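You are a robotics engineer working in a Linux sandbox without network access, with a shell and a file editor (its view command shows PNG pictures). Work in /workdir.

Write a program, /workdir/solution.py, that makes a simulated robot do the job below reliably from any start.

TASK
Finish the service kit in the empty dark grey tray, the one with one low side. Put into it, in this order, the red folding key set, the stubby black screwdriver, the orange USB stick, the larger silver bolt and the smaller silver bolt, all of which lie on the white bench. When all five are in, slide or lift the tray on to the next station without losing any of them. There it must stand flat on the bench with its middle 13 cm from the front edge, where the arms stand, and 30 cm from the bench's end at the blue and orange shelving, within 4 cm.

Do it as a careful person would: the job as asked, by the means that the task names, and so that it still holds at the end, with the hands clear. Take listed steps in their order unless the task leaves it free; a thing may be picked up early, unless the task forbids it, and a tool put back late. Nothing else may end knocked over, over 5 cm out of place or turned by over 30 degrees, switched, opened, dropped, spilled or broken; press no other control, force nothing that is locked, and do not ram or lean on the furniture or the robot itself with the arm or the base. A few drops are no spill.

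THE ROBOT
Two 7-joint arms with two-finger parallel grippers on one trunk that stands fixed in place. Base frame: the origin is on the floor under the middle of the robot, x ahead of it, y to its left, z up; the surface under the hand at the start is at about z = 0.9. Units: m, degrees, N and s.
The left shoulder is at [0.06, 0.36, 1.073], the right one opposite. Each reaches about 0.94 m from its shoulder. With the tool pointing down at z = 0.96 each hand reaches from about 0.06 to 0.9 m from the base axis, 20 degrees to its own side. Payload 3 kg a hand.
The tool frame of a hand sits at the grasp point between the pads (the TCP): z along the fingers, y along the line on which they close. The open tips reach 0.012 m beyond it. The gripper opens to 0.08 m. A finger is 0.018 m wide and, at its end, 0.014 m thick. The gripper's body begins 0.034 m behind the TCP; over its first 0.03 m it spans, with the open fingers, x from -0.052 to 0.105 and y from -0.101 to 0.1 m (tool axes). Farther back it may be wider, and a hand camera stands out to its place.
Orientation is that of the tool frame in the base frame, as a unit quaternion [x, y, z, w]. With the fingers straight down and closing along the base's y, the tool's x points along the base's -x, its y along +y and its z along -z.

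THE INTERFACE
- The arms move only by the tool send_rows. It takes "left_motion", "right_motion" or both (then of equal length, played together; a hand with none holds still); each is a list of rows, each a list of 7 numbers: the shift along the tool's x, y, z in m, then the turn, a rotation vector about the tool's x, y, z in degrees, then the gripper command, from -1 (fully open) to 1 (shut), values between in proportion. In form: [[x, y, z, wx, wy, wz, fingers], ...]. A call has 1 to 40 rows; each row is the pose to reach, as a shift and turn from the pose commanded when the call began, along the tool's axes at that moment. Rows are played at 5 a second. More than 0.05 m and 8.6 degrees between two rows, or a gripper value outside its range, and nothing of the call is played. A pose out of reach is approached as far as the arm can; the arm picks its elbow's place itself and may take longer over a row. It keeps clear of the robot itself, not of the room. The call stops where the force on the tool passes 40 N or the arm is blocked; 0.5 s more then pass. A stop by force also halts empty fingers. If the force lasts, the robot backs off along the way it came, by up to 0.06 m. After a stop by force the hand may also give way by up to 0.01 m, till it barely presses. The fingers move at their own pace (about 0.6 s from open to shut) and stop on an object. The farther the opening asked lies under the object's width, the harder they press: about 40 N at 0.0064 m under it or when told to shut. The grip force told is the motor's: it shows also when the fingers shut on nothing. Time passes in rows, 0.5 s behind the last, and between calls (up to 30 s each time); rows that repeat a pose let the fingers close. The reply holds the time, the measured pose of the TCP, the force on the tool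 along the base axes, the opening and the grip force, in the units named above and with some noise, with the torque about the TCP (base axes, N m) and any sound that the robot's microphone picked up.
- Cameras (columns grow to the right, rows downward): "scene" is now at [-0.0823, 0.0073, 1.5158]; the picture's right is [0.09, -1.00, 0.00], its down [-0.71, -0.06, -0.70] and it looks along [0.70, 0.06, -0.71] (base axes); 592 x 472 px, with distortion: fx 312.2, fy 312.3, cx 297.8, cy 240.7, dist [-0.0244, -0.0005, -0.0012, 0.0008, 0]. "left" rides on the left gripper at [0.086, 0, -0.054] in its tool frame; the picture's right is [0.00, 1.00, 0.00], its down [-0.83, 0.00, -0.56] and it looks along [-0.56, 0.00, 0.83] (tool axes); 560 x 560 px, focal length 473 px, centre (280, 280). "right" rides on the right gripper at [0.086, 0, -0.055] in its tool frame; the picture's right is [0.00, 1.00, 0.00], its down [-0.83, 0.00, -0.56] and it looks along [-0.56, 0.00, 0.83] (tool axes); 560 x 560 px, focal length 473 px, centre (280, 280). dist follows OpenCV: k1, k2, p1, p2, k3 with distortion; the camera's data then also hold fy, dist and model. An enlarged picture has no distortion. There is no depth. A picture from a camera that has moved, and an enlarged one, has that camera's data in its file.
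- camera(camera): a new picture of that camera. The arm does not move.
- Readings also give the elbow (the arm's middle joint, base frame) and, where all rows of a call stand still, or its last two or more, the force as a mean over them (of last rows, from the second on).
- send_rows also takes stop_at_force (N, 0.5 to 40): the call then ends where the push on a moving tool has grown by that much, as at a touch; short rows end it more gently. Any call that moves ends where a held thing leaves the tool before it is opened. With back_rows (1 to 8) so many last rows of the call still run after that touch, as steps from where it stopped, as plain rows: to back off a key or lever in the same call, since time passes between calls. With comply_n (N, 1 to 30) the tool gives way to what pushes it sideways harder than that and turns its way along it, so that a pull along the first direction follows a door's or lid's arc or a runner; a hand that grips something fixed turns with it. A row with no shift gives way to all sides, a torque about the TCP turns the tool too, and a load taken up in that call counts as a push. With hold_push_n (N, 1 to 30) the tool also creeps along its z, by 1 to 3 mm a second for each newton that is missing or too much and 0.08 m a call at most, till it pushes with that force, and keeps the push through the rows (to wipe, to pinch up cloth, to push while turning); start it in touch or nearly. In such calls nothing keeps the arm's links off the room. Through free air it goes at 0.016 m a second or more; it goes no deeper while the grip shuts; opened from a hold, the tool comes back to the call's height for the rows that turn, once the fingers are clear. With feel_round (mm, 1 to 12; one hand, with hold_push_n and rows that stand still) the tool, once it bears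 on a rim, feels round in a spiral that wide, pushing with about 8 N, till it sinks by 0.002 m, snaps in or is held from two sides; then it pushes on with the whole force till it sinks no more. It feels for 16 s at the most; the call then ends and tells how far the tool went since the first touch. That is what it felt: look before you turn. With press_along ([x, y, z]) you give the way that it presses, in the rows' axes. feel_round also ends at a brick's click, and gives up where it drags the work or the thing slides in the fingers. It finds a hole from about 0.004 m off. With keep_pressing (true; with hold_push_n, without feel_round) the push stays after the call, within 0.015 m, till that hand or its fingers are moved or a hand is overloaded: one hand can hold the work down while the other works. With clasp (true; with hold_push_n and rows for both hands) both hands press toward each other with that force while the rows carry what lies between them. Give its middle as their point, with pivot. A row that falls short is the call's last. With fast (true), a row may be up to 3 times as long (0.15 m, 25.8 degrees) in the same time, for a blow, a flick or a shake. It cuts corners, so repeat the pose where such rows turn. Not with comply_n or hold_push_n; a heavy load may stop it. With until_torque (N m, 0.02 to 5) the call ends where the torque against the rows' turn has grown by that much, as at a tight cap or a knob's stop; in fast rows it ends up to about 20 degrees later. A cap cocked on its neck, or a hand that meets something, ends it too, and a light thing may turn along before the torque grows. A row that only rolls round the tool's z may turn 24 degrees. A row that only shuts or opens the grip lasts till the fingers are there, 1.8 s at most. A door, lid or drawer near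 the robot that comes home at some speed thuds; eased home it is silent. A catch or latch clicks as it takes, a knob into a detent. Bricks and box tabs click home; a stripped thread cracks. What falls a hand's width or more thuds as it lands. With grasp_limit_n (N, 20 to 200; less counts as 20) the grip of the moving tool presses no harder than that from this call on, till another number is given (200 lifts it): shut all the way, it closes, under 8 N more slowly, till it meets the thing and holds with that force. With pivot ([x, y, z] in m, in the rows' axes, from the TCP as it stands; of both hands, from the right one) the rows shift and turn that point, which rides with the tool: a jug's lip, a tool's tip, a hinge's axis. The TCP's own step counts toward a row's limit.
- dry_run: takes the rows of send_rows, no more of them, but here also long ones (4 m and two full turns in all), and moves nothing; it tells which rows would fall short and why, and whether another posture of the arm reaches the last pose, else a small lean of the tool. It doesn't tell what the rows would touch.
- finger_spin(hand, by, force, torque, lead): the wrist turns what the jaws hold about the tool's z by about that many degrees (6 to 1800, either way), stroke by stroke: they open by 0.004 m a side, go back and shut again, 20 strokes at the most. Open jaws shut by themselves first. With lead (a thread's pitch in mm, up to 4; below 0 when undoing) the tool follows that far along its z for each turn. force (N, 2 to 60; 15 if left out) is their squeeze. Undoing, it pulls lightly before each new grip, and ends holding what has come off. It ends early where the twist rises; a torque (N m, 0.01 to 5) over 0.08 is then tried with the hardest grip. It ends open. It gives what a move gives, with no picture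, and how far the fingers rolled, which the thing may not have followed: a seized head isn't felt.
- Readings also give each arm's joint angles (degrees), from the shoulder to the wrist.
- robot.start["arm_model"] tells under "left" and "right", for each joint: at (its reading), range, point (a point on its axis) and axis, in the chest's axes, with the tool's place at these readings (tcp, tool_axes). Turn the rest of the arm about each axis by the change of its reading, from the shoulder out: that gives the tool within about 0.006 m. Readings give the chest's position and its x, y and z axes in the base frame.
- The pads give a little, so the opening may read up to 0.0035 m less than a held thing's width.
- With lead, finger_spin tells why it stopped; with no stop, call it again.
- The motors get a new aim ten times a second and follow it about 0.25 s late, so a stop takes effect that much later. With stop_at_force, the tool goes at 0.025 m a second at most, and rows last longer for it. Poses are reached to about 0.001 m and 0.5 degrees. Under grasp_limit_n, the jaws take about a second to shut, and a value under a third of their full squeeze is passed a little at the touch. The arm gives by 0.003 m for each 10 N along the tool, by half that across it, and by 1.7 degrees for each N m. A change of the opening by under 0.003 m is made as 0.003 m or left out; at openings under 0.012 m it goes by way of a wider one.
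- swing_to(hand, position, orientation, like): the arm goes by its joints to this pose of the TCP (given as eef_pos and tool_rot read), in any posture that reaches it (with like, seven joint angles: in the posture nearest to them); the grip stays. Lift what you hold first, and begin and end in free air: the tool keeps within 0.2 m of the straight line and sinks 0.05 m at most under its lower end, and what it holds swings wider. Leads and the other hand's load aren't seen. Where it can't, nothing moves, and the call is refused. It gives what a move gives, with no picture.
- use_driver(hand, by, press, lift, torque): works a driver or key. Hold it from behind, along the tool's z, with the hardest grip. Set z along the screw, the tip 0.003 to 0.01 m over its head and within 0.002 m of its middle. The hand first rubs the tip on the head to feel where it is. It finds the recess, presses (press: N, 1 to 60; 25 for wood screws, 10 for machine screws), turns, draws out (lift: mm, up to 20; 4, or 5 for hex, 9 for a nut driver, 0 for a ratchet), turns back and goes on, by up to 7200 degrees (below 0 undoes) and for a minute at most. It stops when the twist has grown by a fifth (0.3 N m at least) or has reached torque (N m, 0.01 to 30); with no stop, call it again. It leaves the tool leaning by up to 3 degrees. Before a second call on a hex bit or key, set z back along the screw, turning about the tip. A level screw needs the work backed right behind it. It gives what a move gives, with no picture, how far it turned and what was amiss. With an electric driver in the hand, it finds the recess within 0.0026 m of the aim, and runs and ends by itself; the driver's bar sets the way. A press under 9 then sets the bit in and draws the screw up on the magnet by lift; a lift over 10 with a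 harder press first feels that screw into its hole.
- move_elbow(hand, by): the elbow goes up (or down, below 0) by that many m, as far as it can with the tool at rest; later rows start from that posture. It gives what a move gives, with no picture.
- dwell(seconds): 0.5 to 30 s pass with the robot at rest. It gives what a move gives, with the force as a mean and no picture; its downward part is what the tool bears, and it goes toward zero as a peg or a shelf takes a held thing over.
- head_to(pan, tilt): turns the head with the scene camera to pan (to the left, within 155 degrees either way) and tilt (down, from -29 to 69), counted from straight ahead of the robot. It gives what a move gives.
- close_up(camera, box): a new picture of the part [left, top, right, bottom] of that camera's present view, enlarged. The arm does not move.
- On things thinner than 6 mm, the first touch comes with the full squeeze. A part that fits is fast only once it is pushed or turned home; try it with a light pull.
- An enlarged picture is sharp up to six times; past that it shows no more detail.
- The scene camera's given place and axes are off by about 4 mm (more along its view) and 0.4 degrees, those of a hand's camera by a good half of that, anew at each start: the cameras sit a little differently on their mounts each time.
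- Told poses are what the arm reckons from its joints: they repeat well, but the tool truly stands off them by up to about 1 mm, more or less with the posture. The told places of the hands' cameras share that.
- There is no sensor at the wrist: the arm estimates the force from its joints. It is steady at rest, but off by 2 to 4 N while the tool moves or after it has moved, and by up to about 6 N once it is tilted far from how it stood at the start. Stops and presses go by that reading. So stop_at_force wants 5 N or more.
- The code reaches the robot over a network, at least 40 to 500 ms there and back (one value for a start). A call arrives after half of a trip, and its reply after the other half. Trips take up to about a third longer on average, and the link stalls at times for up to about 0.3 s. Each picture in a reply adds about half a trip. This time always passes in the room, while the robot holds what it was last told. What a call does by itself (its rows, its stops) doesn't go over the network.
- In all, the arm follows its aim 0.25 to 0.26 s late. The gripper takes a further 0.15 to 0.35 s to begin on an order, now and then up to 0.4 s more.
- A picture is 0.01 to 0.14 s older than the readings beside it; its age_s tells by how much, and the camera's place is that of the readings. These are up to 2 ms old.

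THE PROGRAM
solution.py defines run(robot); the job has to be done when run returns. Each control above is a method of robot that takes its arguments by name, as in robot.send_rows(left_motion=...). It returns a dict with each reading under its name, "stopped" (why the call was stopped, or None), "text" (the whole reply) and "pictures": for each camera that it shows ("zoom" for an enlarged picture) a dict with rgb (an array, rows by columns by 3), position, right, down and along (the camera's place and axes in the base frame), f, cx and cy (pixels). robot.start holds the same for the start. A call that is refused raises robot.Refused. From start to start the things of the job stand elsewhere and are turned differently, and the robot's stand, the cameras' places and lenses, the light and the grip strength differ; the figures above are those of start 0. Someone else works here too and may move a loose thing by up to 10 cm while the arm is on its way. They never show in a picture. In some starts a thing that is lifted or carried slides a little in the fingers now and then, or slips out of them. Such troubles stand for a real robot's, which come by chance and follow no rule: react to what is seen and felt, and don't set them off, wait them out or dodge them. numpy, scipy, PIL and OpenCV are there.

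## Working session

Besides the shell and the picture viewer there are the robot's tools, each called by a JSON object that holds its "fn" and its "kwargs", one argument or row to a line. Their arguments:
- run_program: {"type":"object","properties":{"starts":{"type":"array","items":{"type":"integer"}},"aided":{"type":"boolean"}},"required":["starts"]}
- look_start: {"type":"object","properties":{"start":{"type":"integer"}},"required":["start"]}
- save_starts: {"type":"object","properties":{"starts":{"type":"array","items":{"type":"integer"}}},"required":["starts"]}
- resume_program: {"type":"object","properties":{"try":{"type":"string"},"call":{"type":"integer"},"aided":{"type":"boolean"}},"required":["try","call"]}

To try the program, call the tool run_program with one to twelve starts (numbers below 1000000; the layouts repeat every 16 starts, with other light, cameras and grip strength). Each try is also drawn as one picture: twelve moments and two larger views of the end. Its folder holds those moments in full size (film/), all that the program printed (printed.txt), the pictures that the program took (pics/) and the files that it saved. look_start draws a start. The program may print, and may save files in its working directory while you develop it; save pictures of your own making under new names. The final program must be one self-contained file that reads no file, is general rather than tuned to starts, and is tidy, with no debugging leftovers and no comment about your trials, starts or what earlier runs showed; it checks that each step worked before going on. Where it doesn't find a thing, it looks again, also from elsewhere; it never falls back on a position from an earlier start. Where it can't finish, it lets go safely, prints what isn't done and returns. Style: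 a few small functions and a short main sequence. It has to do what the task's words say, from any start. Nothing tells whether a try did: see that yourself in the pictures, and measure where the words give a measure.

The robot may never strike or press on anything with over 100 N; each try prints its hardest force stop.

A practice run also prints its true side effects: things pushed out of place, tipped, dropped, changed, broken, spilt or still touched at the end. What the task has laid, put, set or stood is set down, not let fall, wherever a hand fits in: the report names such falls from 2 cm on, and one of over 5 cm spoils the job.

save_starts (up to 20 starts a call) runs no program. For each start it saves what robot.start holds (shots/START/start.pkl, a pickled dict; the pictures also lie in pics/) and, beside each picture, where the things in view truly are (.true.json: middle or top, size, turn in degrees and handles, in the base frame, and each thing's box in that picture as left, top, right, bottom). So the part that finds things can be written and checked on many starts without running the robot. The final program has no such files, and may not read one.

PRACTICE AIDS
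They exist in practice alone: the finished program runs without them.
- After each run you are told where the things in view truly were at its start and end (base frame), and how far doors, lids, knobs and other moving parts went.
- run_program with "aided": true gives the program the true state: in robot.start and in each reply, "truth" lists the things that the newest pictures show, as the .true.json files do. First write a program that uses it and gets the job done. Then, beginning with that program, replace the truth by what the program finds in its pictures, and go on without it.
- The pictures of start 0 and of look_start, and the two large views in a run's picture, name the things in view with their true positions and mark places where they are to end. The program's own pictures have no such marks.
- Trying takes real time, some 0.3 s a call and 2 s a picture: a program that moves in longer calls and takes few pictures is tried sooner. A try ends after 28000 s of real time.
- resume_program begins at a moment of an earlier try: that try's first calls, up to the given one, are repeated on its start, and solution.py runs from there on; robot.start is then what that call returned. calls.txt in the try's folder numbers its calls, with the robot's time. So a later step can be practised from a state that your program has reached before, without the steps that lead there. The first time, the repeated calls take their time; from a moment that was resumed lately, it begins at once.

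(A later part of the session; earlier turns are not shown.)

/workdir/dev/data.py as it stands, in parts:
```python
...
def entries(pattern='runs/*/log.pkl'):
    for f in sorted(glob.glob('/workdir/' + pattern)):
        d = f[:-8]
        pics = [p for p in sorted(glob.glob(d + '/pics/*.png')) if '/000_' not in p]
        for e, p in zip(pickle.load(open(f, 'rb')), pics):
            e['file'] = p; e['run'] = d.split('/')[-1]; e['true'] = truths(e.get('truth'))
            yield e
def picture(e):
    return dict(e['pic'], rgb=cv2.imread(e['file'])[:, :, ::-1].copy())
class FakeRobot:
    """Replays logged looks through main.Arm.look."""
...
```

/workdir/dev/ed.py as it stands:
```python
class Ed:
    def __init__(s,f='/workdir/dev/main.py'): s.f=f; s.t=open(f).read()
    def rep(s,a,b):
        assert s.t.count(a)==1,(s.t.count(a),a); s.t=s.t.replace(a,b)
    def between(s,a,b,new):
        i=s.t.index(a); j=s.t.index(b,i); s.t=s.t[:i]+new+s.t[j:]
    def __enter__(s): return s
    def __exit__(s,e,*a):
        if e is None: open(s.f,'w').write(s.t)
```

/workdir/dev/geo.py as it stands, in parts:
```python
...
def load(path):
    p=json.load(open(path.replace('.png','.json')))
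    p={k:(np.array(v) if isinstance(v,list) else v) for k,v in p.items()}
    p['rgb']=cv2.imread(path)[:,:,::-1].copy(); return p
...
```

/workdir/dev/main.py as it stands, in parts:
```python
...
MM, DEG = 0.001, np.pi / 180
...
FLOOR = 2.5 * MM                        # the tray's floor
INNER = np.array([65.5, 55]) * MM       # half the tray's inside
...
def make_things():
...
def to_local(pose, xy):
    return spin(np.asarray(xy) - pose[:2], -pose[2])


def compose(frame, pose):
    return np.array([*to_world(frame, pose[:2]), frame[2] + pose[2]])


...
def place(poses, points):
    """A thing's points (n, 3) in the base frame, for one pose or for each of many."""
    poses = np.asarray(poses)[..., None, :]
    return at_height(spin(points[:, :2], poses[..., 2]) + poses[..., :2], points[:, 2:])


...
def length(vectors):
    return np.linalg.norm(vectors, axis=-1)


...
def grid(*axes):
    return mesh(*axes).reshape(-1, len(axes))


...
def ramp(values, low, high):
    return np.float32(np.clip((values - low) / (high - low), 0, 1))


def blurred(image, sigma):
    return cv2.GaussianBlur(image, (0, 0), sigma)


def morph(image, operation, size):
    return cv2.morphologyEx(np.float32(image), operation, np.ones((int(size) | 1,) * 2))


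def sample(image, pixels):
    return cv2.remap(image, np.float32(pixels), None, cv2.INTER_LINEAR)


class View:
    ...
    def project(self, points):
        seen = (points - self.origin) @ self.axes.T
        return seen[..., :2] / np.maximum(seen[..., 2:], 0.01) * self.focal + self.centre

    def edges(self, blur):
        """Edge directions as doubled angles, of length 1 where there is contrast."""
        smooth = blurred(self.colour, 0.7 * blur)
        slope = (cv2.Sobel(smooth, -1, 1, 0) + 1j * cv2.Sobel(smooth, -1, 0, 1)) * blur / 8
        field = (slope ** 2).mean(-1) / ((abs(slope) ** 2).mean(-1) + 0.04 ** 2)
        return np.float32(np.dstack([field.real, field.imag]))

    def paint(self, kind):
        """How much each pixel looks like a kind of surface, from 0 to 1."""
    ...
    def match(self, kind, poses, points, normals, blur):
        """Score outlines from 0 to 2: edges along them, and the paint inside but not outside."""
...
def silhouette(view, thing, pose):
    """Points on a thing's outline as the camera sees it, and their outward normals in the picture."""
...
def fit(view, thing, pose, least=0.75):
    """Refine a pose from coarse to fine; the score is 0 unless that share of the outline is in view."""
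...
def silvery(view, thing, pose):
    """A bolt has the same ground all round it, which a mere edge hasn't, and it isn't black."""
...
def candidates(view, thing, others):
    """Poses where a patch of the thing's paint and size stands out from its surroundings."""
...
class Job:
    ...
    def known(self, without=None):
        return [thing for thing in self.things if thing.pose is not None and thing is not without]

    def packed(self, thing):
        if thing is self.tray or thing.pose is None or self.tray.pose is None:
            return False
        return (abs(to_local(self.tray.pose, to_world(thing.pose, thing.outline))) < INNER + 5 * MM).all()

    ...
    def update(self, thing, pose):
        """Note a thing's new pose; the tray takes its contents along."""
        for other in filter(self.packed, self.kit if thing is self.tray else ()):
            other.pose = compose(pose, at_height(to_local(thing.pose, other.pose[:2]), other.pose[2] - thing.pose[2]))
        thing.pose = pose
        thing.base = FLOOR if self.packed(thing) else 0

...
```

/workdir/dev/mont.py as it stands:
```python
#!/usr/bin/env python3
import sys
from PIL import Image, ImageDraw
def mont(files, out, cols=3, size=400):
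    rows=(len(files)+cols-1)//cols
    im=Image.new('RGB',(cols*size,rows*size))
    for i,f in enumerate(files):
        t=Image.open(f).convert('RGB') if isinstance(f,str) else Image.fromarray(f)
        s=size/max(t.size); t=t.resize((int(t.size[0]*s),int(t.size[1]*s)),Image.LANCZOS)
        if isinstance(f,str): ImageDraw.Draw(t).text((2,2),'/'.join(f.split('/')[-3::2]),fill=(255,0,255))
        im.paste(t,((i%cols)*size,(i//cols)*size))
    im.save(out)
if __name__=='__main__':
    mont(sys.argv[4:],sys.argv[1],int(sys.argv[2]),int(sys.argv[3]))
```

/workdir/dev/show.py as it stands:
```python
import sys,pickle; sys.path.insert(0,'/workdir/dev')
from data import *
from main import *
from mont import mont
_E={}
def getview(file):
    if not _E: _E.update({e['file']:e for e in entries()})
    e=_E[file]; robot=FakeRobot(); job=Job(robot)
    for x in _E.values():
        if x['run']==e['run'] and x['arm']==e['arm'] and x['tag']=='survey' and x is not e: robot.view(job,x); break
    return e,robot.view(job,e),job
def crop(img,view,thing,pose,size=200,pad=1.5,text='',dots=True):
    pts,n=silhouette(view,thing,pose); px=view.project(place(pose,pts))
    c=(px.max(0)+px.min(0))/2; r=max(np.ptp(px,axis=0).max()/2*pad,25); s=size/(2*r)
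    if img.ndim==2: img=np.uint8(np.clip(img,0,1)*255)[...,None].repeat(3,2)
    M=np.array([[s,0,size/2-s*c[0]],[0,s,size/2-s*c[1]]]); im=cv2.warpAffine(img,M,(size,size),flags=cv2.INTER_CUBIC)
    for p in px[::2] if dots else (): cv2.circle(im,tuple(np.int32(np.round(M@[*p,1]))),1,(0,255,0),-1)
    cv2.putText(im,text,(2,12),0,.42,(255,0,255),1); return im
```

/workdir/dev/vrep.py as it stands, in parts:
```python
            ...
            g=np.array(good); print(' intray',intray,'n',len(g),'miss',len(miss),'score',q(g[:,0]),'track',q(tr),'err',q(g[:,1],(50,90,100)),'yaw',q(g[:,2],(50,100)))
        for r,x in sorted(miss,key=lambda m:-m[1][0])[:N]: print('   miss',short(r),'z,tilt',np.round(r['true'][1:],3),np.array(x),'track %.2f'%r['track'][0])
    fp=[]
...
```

View /tmp/m.png

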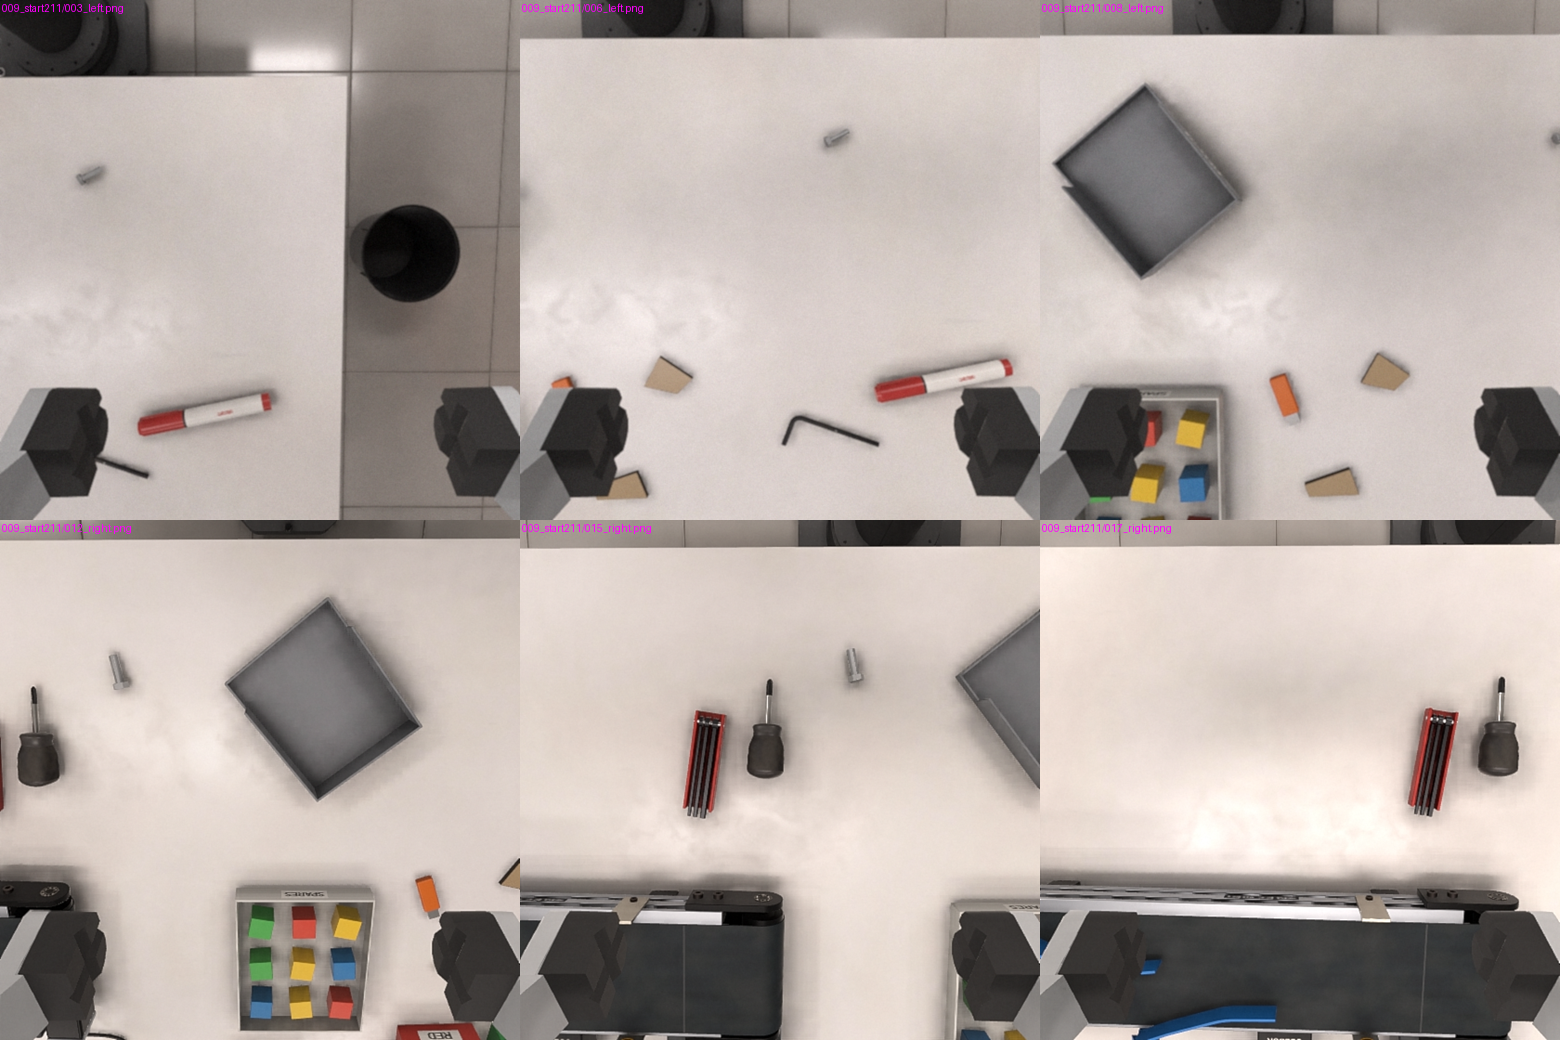

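```bash
cd /workdir; cat > dev/bolts.py <<'EOF'
"""Collect true and false bolt sightings with features."""
import sys,pickle; sys.path.insert(0,'/workdir/dev')
from show import *
from multiprocessing import Pool
cv2.setNumThreads(1)
def one(es):
    robot=FakeRobot(); job=Job(robot); rows=[]; T={}
    bench=next(e['true']['bench'][0] for e in es if 'bench' in e['true'])
    for e in es:
        if e['width']<.079: continue
        view=robot.view(job,e); T.update(e['true'])
        for t in job.things:
            if t.name in T: t.pose=T[t.name][0]; t.base=0
        for t in job.kit: t.base=FLOOR*job.packed(t)
        for t in job.kit[3:]:
            others=[o for o in job.known(t) if o.paint!='metal']
            for rough in candidates(view,t,others):
                if not (to_local(bench,rough[:2])*(1,-1)>0).all(): continue
                s,p=max((fit(view,t,rough+(0,0,a)) for a in (0,np.pi)),key=lambda x:x[0])
                if s<0.7: continue
                near=min([(length(v[0][:2]-p[:2]),k) for k,v in T.items()])
                kind='true' if near[1]==t.name and near[0]<.008 else 'other' if 'bolt' in near[1] and near[0]<.02 else 'false'
                intray=bool((abs(to_local(job.tray.pose,p[:2]))<INNER).all()) if job.tray.pose is not None else False
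                pts,n=silhouette(view,t,p); o=view.project(place([p],pts))
                ground=sample(view.colour-9,o+n*4*MM*view.scale)[0]+9
                g2=sample(view.colour-9,o+n*8*MM*view.scale)[0]+9
                body=grid(np.linspace(-.85,.85,15)*t.size,np.linspace(-.7,.7,5)*t.parts[0,3],[t.parts[0,5]*.6+t.base])
                inner=sample(view.colour-9,view.project(place([p],body)))[0]+9
                rows.append(dict(file=e['file'],name=t.name,kind=kind,intray=intray,s=s,sil=silvery(view,t,p),ground=ground,g2=g2,inner=inner,p=p,near=near,h=view.origin[2],
                                 im=crop(picture(e)['rgb'],view,t,p,120,2,dots=False)))
    return rows
if __name__=='__main__':
    by={}
    for pat in sys.argv[1:]:
        for e in entries('runs/'+pat+'*/log.pkl'): by.setdefault(e['run'],[]).append(e)
    with Pool(2) as p: rows=sum(p.map(one,list(by.values()),chunksize=1),[])
    pickle.dump(rows,open('/tmp/rows.pkl','wb'))
EOF
time python3 dev/bolts.py 006 008 009
cat > /tmp/g2.py <<'EOF'
import sys; sys.path.insert(0,'/workdir/dev')
from show import *
np.set_printoptions(suppress=True,precision=2,linewidth=200)
rows=pickle.load(open('/tmp/rows.pkl','rb')); q=lambda a: np.percentile(a,(0,2,10,50,90,98,100)) if len(a) else '-'
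for r in rows:
    lv=np.median(r['ground'],0); d=lv-r['inner']; r['d50']=np.median(d.mean(1)); r['d90']=np.percentile(d.mean(1),90); r['chroma']=np.percentile(np.ptp(d,axis=1),90); r['lv']=-lv.mean()
    gd=(lv-r['ground']); r['gmax']=np.sort(gd.mean(1))[-2]; r['f']=r['s']*r['sil']
for kind,it in (('true',0),('true',1),('other',0),('false',0),('false',1)):
    rs=[r for r in rows if r['kind']==kind and r['intray']==it and (kind!='false' or r['f']>.75)]
    print(kind,it,len(rs))
    for k in ('s','f','d50','d90','chroma','lv','gmax'): print('   ',k,q([r[k] for r in rs]))
fs=sorted([r for r in rows if r['kind']=='false'],key=lambda r:-r['f'])[:30]; ts=sorted([r for r in rows if r['kind']=='true' and not r['intray']],key=lambda r:r['f'])[:10]
ims=[]
for r in fs+ts:
    im=r['im'].copy(); cv2.putText(im,'%.2f %.2f'%(r['f'],r['d90']),(2,12),0,.42,(255,0,255),1); ims.append(im)
mont(ims,'/tmp/m.png',10,120)
EOF
python3 /tmp/g2.py
```

```text
true 0 156
    s [0.71 0.74 0.9  1.17 1.37 1.45 1.53]
    f [0.66 0.71 0.84 1.16 1.37 1.44 1.53]
    d50 [-0.16 -0.09  0.07  0.25  0.45  0.65  0.73]
    d90 [0.16 0.18 0.26 0.4  0.62 0.93 1.05]
    chroma [0.02 0.03 0.03 0.05 0.06 0.07 0.09]
    lv [-0.03  0.06  0.1   0.2   0.38  0.47  0.6 ]
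    gmax [0.08 0.11 0.15 0.3  0.48 1.17 1.4 ]
true 1 104
    s [0.8  0.86 0.94 1.13 1.38 1.43 1.44]
    f [0.12 0.14 0.15 1.01 1.38 1.43 1.44]
    d50 [-0.88 -0.86 -0.7  -0.55 -0.34 -0.16 -0.02]
    d90 [-0.5  -0.47 -0.41 -0.21  0.08  0.61  0.86]
    chroma [0.02 0.03 0.03 0.07 0.22 0.3  0.37]
    lv [0.91 0.97 1.06 1.22 1.39 1.57 1.65]
    gmax [0.1  0.12 0.15 0.28 0.79 1.38 1.49]
other 0 120
    s [0.71 0.73 0.81 0.98 1.15 1.22 1.42]
    f [0.62 0.66 0.73 0.95 1.14 1.21 1.27]
    d50 [-0.27 -0.2  -0.07  0.26  0.5   0.64  0.66]
    d90 [0.03 0.07 0.15 0.44 0.68 0.88 0.98]
    chroma [0.01 0.01 0.03 0.05 0.06 0.07 0.09]
    lv [-0.06  0.01  0.06  0.18  0.42  0.54  0.56]
    gmax [0.04 0.1  0.14 0.25 0.57 1.34 1.57]
false 0 119
    s [0.75 0.75 0.78 0.99 1.2  1.29 1.43]
    f [0.75 0.75 0.77 0.83 0.97 1.13 1.21]
    d50 [-1.05 -0.14 -0.08  0.34  0.75  1.24  1.31]
    d90 [-0.73 -0.02  0.01  0.42  1.3   1.51  1.53]
    chroma [0.01 0.01 0.01 0.05 0.33 0.91 0.97]
    lv [0.02 0.03 0.09 0.24 1.4  1.42 1.46]
    gmax [0.03 0.04 0.06 0.38 0.85 1.3  1.4 ]
false 1 0
    s -
    f -
    d50 -
    d90 -
    chroma -
    lv -
    gmax -
real	2m38.536s
user	5m3.351s
sys	0m3.491s
```

View /tmp/m.png

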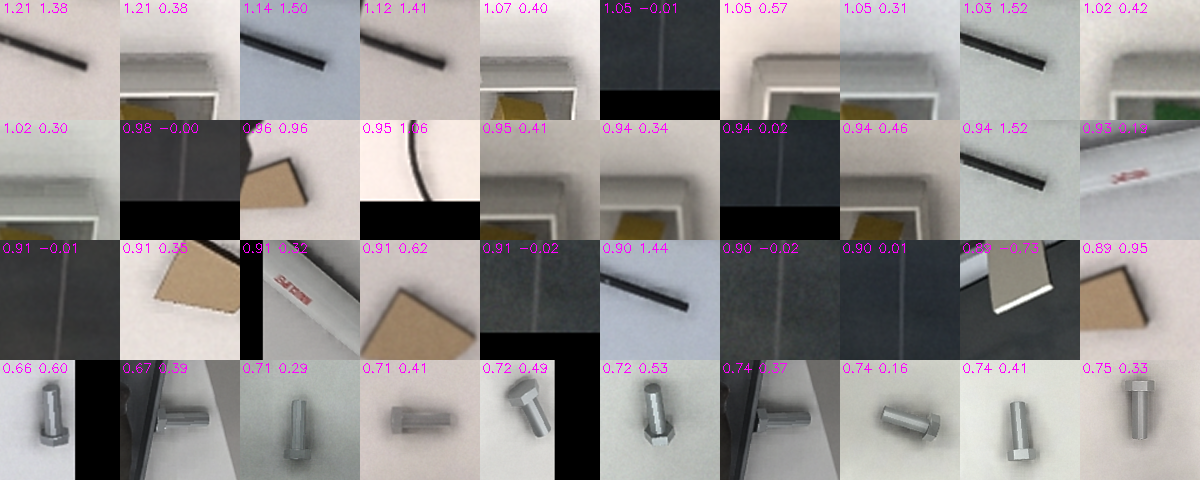

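```bash
cd /workdir; cat > /tmp/g3.py <<'EOF'
import sys; sys.path.insert(0,'/workdir/dev')
from show import *
rows=pickle.load(open('/tmp/rows.pkl','rb')); by={}
for r in rows: by.setdefault(r['file'],[]).append(r)
E={e['file']:e for e in entries()}
tray,kit=make_things(); T={t.name:t for t in kit}
run=None
for f,rs in by.items():
    e=E[f]
    if e['run']!=run: robot=FakeRobot(); job=Job(robot); run=e['run']
    view=robot.view(job,e)
    for r in rs:
        t=T[r['name']]; t.base=FLOOR*r['intray']; p=r['p']; pts,n=silhouette(view,t,p)
        sh=[compose(p,np.array([k*t.size,0,0])) for k in (-2.4,2.4)]
        r['cont']=view.match('metal',np.array(sh),pts,n,1*MM)
        px=view.project(place(np.array(sh),pts)); dbl=np.column_stack([n[:,0]**2-n[:,1]**2,2*n.prod(1)])
        r['conte']=(sample(view.edges(2),px)*dbl).sum(-1).mean(-1)
        o=view.project(place([p],pts)); pm=view.paint('metal')
        r['ring']=[sample(pm,o+n*k*MM*view.scale).mean() for k in (5,8,12)]
        r.pop('x',None)
pickle.dump(rows,open('/tmp/rows.pkl','wb'))
EOF
python3 /tmp/g3.py; cat > /tmp/g4.py <<'EOF'
import sys; sys.path.insert(0,'/workdir/dev')
from show import *
np.set_printoptions(suppress=True,precision=2,linewidth=200)
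rows=pickle.load(open('/tmp/rows.pkl','rb')); q=lambda a: np.percentile(a,(0,2,10,50,90,98,100)) if len(a) else '-'
best={}
for i,r in enumerate(rows):
    k=(r['file'],r['name'],r['kind'],i if r['kind']=='false' else 0)
    if k not in best or r['s']>best[k]['s']: best[k]=r
rows=list(best.values())
for r in rows:
    d=-r['inner'].mean(1); r['a50'],r['a85']=np.percentile(d,(50,85)); r['c']=np.percentile(np.ptp(r['inner'],axis=1),80); r['ce']=r['conte'].max(); r['r8']=r['ring'][1]; r['r12']=r['ring'][2]; r['f']=r['s']*r['sil']
    r['new']=r['s']*ramp(r['a85'],1.6,1.2)*ramp(r['c'],.35,.15)*(1-.5*ramp(r['r8'],.1,.4))
for kind,it in (('true',0),('true',1),('other',0),('false',0)):
    rs=[r for r in rows if r['kind']==kind and r['intray']==it and (kind!='false' or r['s']>.9)]
    print(kind,it,len(rs))
    for k in ('s','f','a85','c','ce','r8','r12','new'): print('   ',k,q([r[k] for r in rs]))
EOF
python3 /tmp/g4.py
```

```text
true 0 127
    s [0.71 0.84 1.03 1.21 1.39 1.47 1.53]
    f [0.67 0.78 0.99 1.2  1.38 1.45 1.53]
    a85 [0.34 0.41 0.5  0.6  0.81 1.   1.1 ]
    c [0.01 0.02 0.03 0.04 0.05 0.06 0.07]
    ce [-0.05 -0.03 -0.01  0.02  0.06  0.08  0.09]
    r8 [0.   0.   0.   0.03 0.1  0.22 0.25]
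    r12 [0.   0.   0.   0.02 0.06 0.18 0.23]
    new [0.63 0.79 1.01 1.21 1.39 1.47 1.53]
true 1 96
    s [0.8  0.86 0.95 1.14 1.38 1.44 1.44]
    f [0.12 0.14 0.17 1.03 1.38 1.44 1.44]
    a85 [0.71 0.72 0.77 1.01 1.21 1.39 1.46]
    c [0.03 0.03 0.04 0.05 0.09 0.18 0.21]
    ce [-0.24 -0.22 -0.17 -0.04  0.07  0.12  0.2 ]
    r8 [0.02 0.03 0.06 0.18 0.33 0.36 0.52]
    r12 [0.03 0.03 0.04 0.12 0.31 0.45 0.54]
    new [0.23 0.34 0.56 0.94 1.36 1.41 1.44]
other 0 97
    s [0.71 0.73 0.84 0.99 1.17 1.22 1.42]
    f [0.62 0.68 0.79 0.97 1.15 1.21 1.27]
    a85 [0.35 0.39 0.48 0.6  0.85 0.99 1.03]
    c [0.01 0.02 0.03 0.04 0.05 0.06 0.06]
    ce [-0.03 -0.01 -0.    0.01  0.04  0.1   0.16]
    r8 [0.   0.   0.   0.03 0.14 0.28 0.39]
    r12 [0.   0.   0.   0.01 0.1  0.2  0.21]
    new [0.45 0.62 0.82 0.98 1.17 1.22 1.42]
false 0 309
    s [0.9  0.9  0.92 1.05 1.21 1.32 1.43]
    f [0.13 0.18 0.36 0.59 0.88 1.05 1.21]
    a85 [0.17 0.39 0.59 1.41 1.66 1.82 2.06]
    c [0.01 0.01 0.02 0.23 0.33 0.88 1.23]
    ce [-0.15 -0.1  -0.02  0.02  0.29  0.4   0.43]
    r8 [0.02 0.03 0.05 0.1  0.26 0.44 0.66]
    r12 [0.   0.01 0.03 0.11 0.39 0.52 0.58]
    new [0.   0.   0.   0.16 0.93 1.1  1.18]
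```

```bash
cd /workdir; cat >> /tmp/g4.py <<'EOF'
print()
for r in rows:
    g=r['ground']; lv=np.median(g,0); r['even']=np.mean((abs((g-lv).mean(1))<0.25)&(np.ptp(g-lv,axis=1)<0.1))
    r['n1']=r['s']*ramp(r['a85'],1.55,1.15)*ramp(r['c'],.25,.1)*ramp(r['ce'],.4,.1)
    r['n2']=r['n1']*min(1,.3+r['even'])
    r['n3']=r['n1']*min(1,.15+r['even'])
    r['n4']=r['n2']*(1-.3*ramp(r['r12'],.1,.3))
for k in ('f','n1','n2','n3','n4'):
    print(k,'true',q([r[k] for r in rows if r['kind']=='true' and not r['intray']]),'tray',q([r[k] for r in rows if r['kind']=='true' and r['intray']]),'false',np.sort([r[k] for r in rows if r['kind']=='false'])[::-1][:10])
fs=sorted([r for r in rows if r['kind']=='false'],key=lambda r:-r['n2'])[:10]; ts=sorted([r for r in rows if r['kind']=='true' and not r['intray']],key=lambda r:r['n2'])[:10]
ims=[]
for r in fs+ts:
    im=r['im'].copy(); cv2.putText(im,'%.2f %.2f %.2f'%(r['n2'],r['s'],r['ce']),(2,12),0,.42,(255,0,255),1); ims.append(im)
mont(ims,'/tmp/m.png',10,120)
EOF
python3 /tmp/g4.py | tail -5
```

```text
f true [0.67 0.78 0.99 1.2  1.38 1.45 1.53] tray [0.12 0.14 0.17 1.03 1.38 1.44 1.44] false [1.21 1.21 1.14 1.12 1.07 1.05 1.05 1.05 1.03 1.02]
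n1 true [0.71 0.84 1.03 1.21 1.39 1.47 1.53] tray [0.19 0.25 0.76 1.12 1.37 1.43 1.44] false [1.18 1.17 1.14 1.07 1.05 1.04 1.04 1.04 1.02 1.02]
n2 true [0.71 0.83 1.03 1.21 1.38 1.45 1.53] tray [0.1  0.19 0.28 1.12 1.37 1.43 1.44] false [1.18 1.17 1.05 1.05 1.02 0.98 0.94 0.93 0.92 0.91]
n3 true [0.67 0.81 1.01 1.2  1.38 1.45 1.53] tray [0.05 0.12 0.17 0.98 1.37 1.43 1.44] false [1.05 1.04 1.02 0.95 0.92 0.89 0.85 0.83 0.83 0.83]
n4 true [0.64 0.8  1.01 1.21 1.38 1.45 1.53] tray [0.08 0.13 0.25 0.99 1.37 1.42 1.44] false [1.18 1.01 0.84 0.82 0.79 0.78 0.77 0.74 0.73 0.72]
```

View /tmp/m.png

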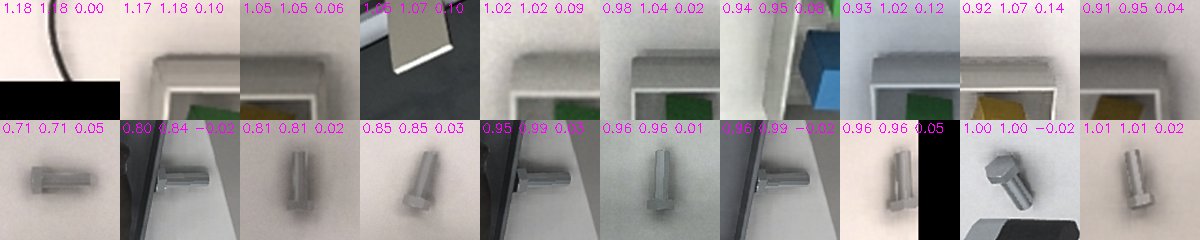

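```bash
cd /workdir; cat > /tmp/e1.py <<'EOF'
import sys; sys.path.insert(0,'/workdir/dev')
from ed import Ed
with Ed() as e:
    e.between("def silvery(", "def candidates(", '''def silvery(view, thing, pose):
    """A bolt is neither black nor coloured, and it has the same plain ground all round it, which a mere edge hasn't."""
    points, normals = silhouette(view, thing, pose)
    outline, outward = view.project(place([pose], points)), normals * MM * view.scale
    inside = grid(np.linspace(-0.85, 0.85, 15) * thing.size, np.linspace(-2, 2, 5) * MM, [thing.base + 5 * MM])
    body = sample(view.colour, view.project(place([pose], inside)))[0]
    grey = ramp(np.percentile(-body.mean(1), 85), 1.55, 1.15) * ramp(np.percentile(np.ptp(body, axis=1), 80), 0.25, 0.1)
    ground = sample(view.colour, outline + 4 * outward)[0]
    ground -= np.median(ground, 0)
    even = np.mean((abs(ground.mean(1)) < 0.25) & (np.ptp(ground, axis=1) < 0.1))
    busy = sample(view.paint('metal'), outline + 12 * outward).mean()
    return grey * min(1, 0.25 + even) * (1 - 0.3 * ramp(busy, 0.1, 0.3))


''')
    e.rep("def fit(view, thing, pose, least=0.75):\n    \"\"\"Refine a pose from coarse to fine; the score is 0 unless that share of the outline is in view.\"\"\"",
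          "def fit(view, thing, pose, wary=True):\n    \"\"\"Refine a pose from coarse to fine; the score is 0 unless most of the outline is in view.\"\"\"")
    e.rep("if seen.mean() < least:", "if seen.mean() < 0.75:")
    e.rep("    return scores.max(), pose\n", "    return scores.max() * (silvery(view, thing, pose) if wary and thing.paint == 'metal' else 1), pose\n")
    e.between("    for rough, turn in product(filter(possible", "def find_corner", '''    return [fit(view, thing, pose + (0, 0, turn * DEG)) for pose in candidates(view, thing, others) if possible(pose) for turn in turns]


''')
    e.rep("score, pose = fit(view, thing, thing.pose)\n", "score, pose = fit(view, thing, thing.pose, wary=not self.packed(thing))\n")
EOF
python3 /tmp/e1.py
cat > /tmp/g5.py <<'EOF'
import sys; sys.path.insert(0,'/workdir/dev')
from show import *
np.set_printoptions(suppress=True,precision=2,linewidth=200)
rows=pickle.load(open('/tmp/rows.pkl','rb')); best={}
for r in rows:
    if r['kind']=='true' and not r['intray']:
        k=(r['file'],r['name'])
        if k not in best or r['s']>best[k]['s']: best[k]=r
ims=[]
for r in sorted(best.values(),key=lambda r:r['s'])[:6]:
    e,view,job=getview(r['file']); t=next(t for t in job.kit if t.name==r['name'])
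    tp=e['true'].get(t.name,(r['p'],))[0]; s,p=fit(view,t,tp)
    print(r['file'][14:],t.name,'h %.2f'%r['h'],'search %.2f'%r['s'],np.round((r['p']-tp)/(MM,MM,DEG)),'track %.2f'%s,np.round((p-tp)/(MM,MM,DEG)))
    ims+=[crop(picture(e)['rgb'],view,t,r['p'],150,2),crop(view.paint('metal'),view,t,p,150,2,dots=False),crop(length(view.edges(1)),view,t,p,150,2,dots=False)]
mont(ims,'/tmp/m.png',9,150)
EOF
python3 /tmp/g5.py
```

```text
009_start211/pics/125_left.png smaller bolt h 0.21 search 0.71 [-0. -1.  3.] track 0.72 [-0. -1.  2.]
009_start211/pics/160_left.png smaller bolt h 0.21 search 0.81 [ 0. -0.  0.] track 0.81 [ 0. -0. -0.]
006_start52/pics/089_left.png smaller bolt h 0.23 search 0.84 [1. 1. 2.] track 0.59 [-3. -1.  0.]
009_start211/pics/141_left.png larger bolt h 0.21 search 0.85 [ -0.  -1. 359.] track 0.85 [-1. -0. -1.]
009_start202/pics/109_left.png smaller bolt h 0.20 search 0.96 [0. 0. 0.] track 0.96 [ 0.  0. -0.]
009_start211/pics/137_right.png larger bolt h 0.42 search 0.96 [ -2.  -2. 170.] track 0.97 [-2. -3.  1.]
```

View /tmp/m.png

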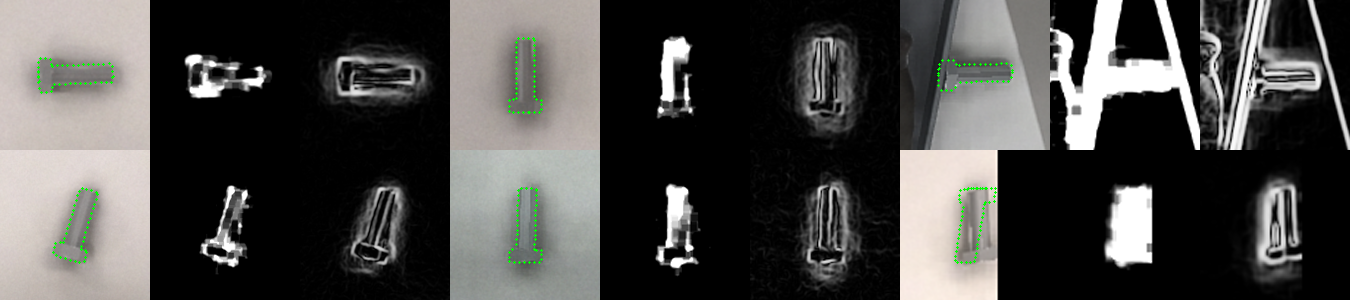

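```bash
cd /workdir; cat > /tmp/g6.py <<'EOF'
import sys; sys.path.insert(0,'/workdir/dev')
from show import *
import main
np.set_printoptions(suppress=True,precision=2,linewidth=200)
rows=pickle.load(open('/tmp/rows.pkl','rb')); best={}
for i,r in enumerate(rows):
    if r['kind']=='other' or r['kind']=='false' and r['s']<.9: continue
    k=(r['file'],r['name'],r['kind'],i if r['kind']=='false' else 0)
    if k not in best or r['s']>best[k]['s']: best[k]=r
by={}
for r in best.values(): by.setdefault(r['file'],[]).append(r)
E={e['file']:e for e in entries()}; tray,kit=make_things(); T={t.name:t for t in kit}
V=[(.45,.006,.02,4),(.45,.003,.013,4),(.6,.005,.017,4),(.6,.003,.013,4),(.45,.003,.013,7),(.6,.005,.017,6)]
run=None
for f,rs in by.items():
    e=E[f]
    if e['run']!=run: robot=FakeRobot(); job=Job(robot); run=e['run']
    view=robot.view(job,e)
    for v in V:
        blur=max(1,v[0]*MM*view.scale); self=view
        detail = blurred(abs(blurred(self.dark, 0.6 * blur) - blurred(self.dark, 1.8 * blur)), blur)
        grain = np.percentile(detail, 40) * np.exp(0.6 * np.maximum(blurred(self.dark, 3 * blur), 0))
        pm=morph(ramp(detail - 1.5 * grain, v[1], v[2]), cv2.MORPH_CLOSE, v[3] * blur); view.paint=lambda k:pm
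        for r in rs:
            t=T[r['name']]; t.base=FLOOR*r['intray']; r[v]=fit(view,t,r['p'],wary=not r['intray'])[0]
q=lambda a: np.percentile(a,(0,2,10,50,90)); rows=list(best.values())
for v in V:
    print(v,'close',q([r[v] for r in rows if r['kind']=='true' and not r['intray'] and r['h']<.3]),'far',q([r[v] for r in rows if r['kind']=='true' and not r['intray'] and r['h']>.3]),'tray',q([r[v] for r in rows if r['kind']=='true' and r['intray']]),'false',np.sort([r[v] for r in rows if r['kind']=='false'])[::-1][:8])
print([(r['file'][14:],r['p'][:2]) for r in sorted([r for r in rows if r['kind']=='false'],key=lambda r:-r[V[1]])[:5]])
EOF
time python3 /tmp/g6.py
```

```text
(0.45, 0.006, 0.02, 4) close [0.58 0.73 0.94 1.15 1.33] far [0.96 1.01 1.12 1.28 1.42] tray [0.8  0.87 0.95 1.15 1.38] false [1.18 1.18 1.04 1.04 1.01 0.96 0.96 0.94]
(0.45, 0.003, 0.013, 4) close [0.56 0.65 0.83 1.02 1.21] far [0.71 0.88 0.95 1.13 1.25] tray [0.61 0.74 0.86 0.99 1.16] false [1.15 1.06 1.04 0.99 0.98 0.98 0.97 0.93]
(0.6, 0.005, 0.017, 4) close [0.41 0.61 0.8  1.04 1.21] far [0.94 0.95 1.1  1.23 1.37] tray [0.69 0.77 0.88 1.05 1.25] false [1.15 1.05 1.05 0.98 0.95 0.91 0.88 0.84]
(0.6, 0.003, 0.013, 4) close [0.47 0.57 0.72 0.9  1.11] far [0.71 0.88 0.95 1.13 1.25] tray [0.58 0.71 0.81 0.95 1.11] false [1.15 1.06 1.04 0.99 0.98 0.98 0.93 0.85]
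(0.45, 0.003, 0.013, 7) close [0.47 0.62 0.82 1.01 1.2 ] far [0.72 0.87 0.94 1.1  1.22] tray [0.64 0.72 0.79 0.94 1.11] false [1.14 1.06 1.   0.99 0.98 0.97 0.93 0.92]
(0.6, 0.005, 0.017, 6) close [0.53 0.59 0.8  1.01 1.19] far [0.92 0.95 1.1  1.22 1.36] tray [0.73 0.76 0.86 1.02 1.21] false [1.11 1.02 1.   0.98 0.95 0.89 0.88 0.84]
[('006_start52/pics/011_left.png', array([0.78, 0.54])), ('009_start211/pics/137_right.png', array([ 0.98, -0.5 ])), ('009_start211/pics/137_right.png', array([ 0.97, -0.5 ])), ('009_start215/pics/015_right.png', array([ 0.98, -0.21])), ('006_start52/pics/108_left.png', array([0.79, 0.5 ]))]
real	1m17.440s
user	1m39.013s
sys	0m2.046s
```

```bash
cd /workdir; cat > /tmp/g7.py <<'EOF'
import sys; sys.path.insert(0,'/workdir/dev')
from show import *
rows=pickle.load(open('/tmp/rows.pkl','rb')); by={}
for r in rows:
    if r['kind']=='false' and r['s']>.85 and r['p'][0]<.93: by.setdefault(r['file'],[]).append(r)
E={e['file']:e for e in entries()}; tray,kit=make_things(); T={t.name:t for t in kit}; run=None; out=[]
for f,rs in by.items():
    e=E[f]
    if e['run']!=run: robot=FakeRobot(); job=Job(robot); run=e['run']
    view=robot.view(job,e)
    for r in rs:
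        t=T[r['name']]; s,p=fit(view,t,r['p']); out.append((s,crop(picture(e)['rgb'],view,t,p,120,2.5,'%.2f %s h%.2f'%(s,t.name[0],r['h']))))
mont([o[1] for o in sorted(out,key=lambda o:-o[0])[:20]],'/tmp/m.png',10,120)
EOF
python3 /tmp/g7.py
```

```text
(no output)
```

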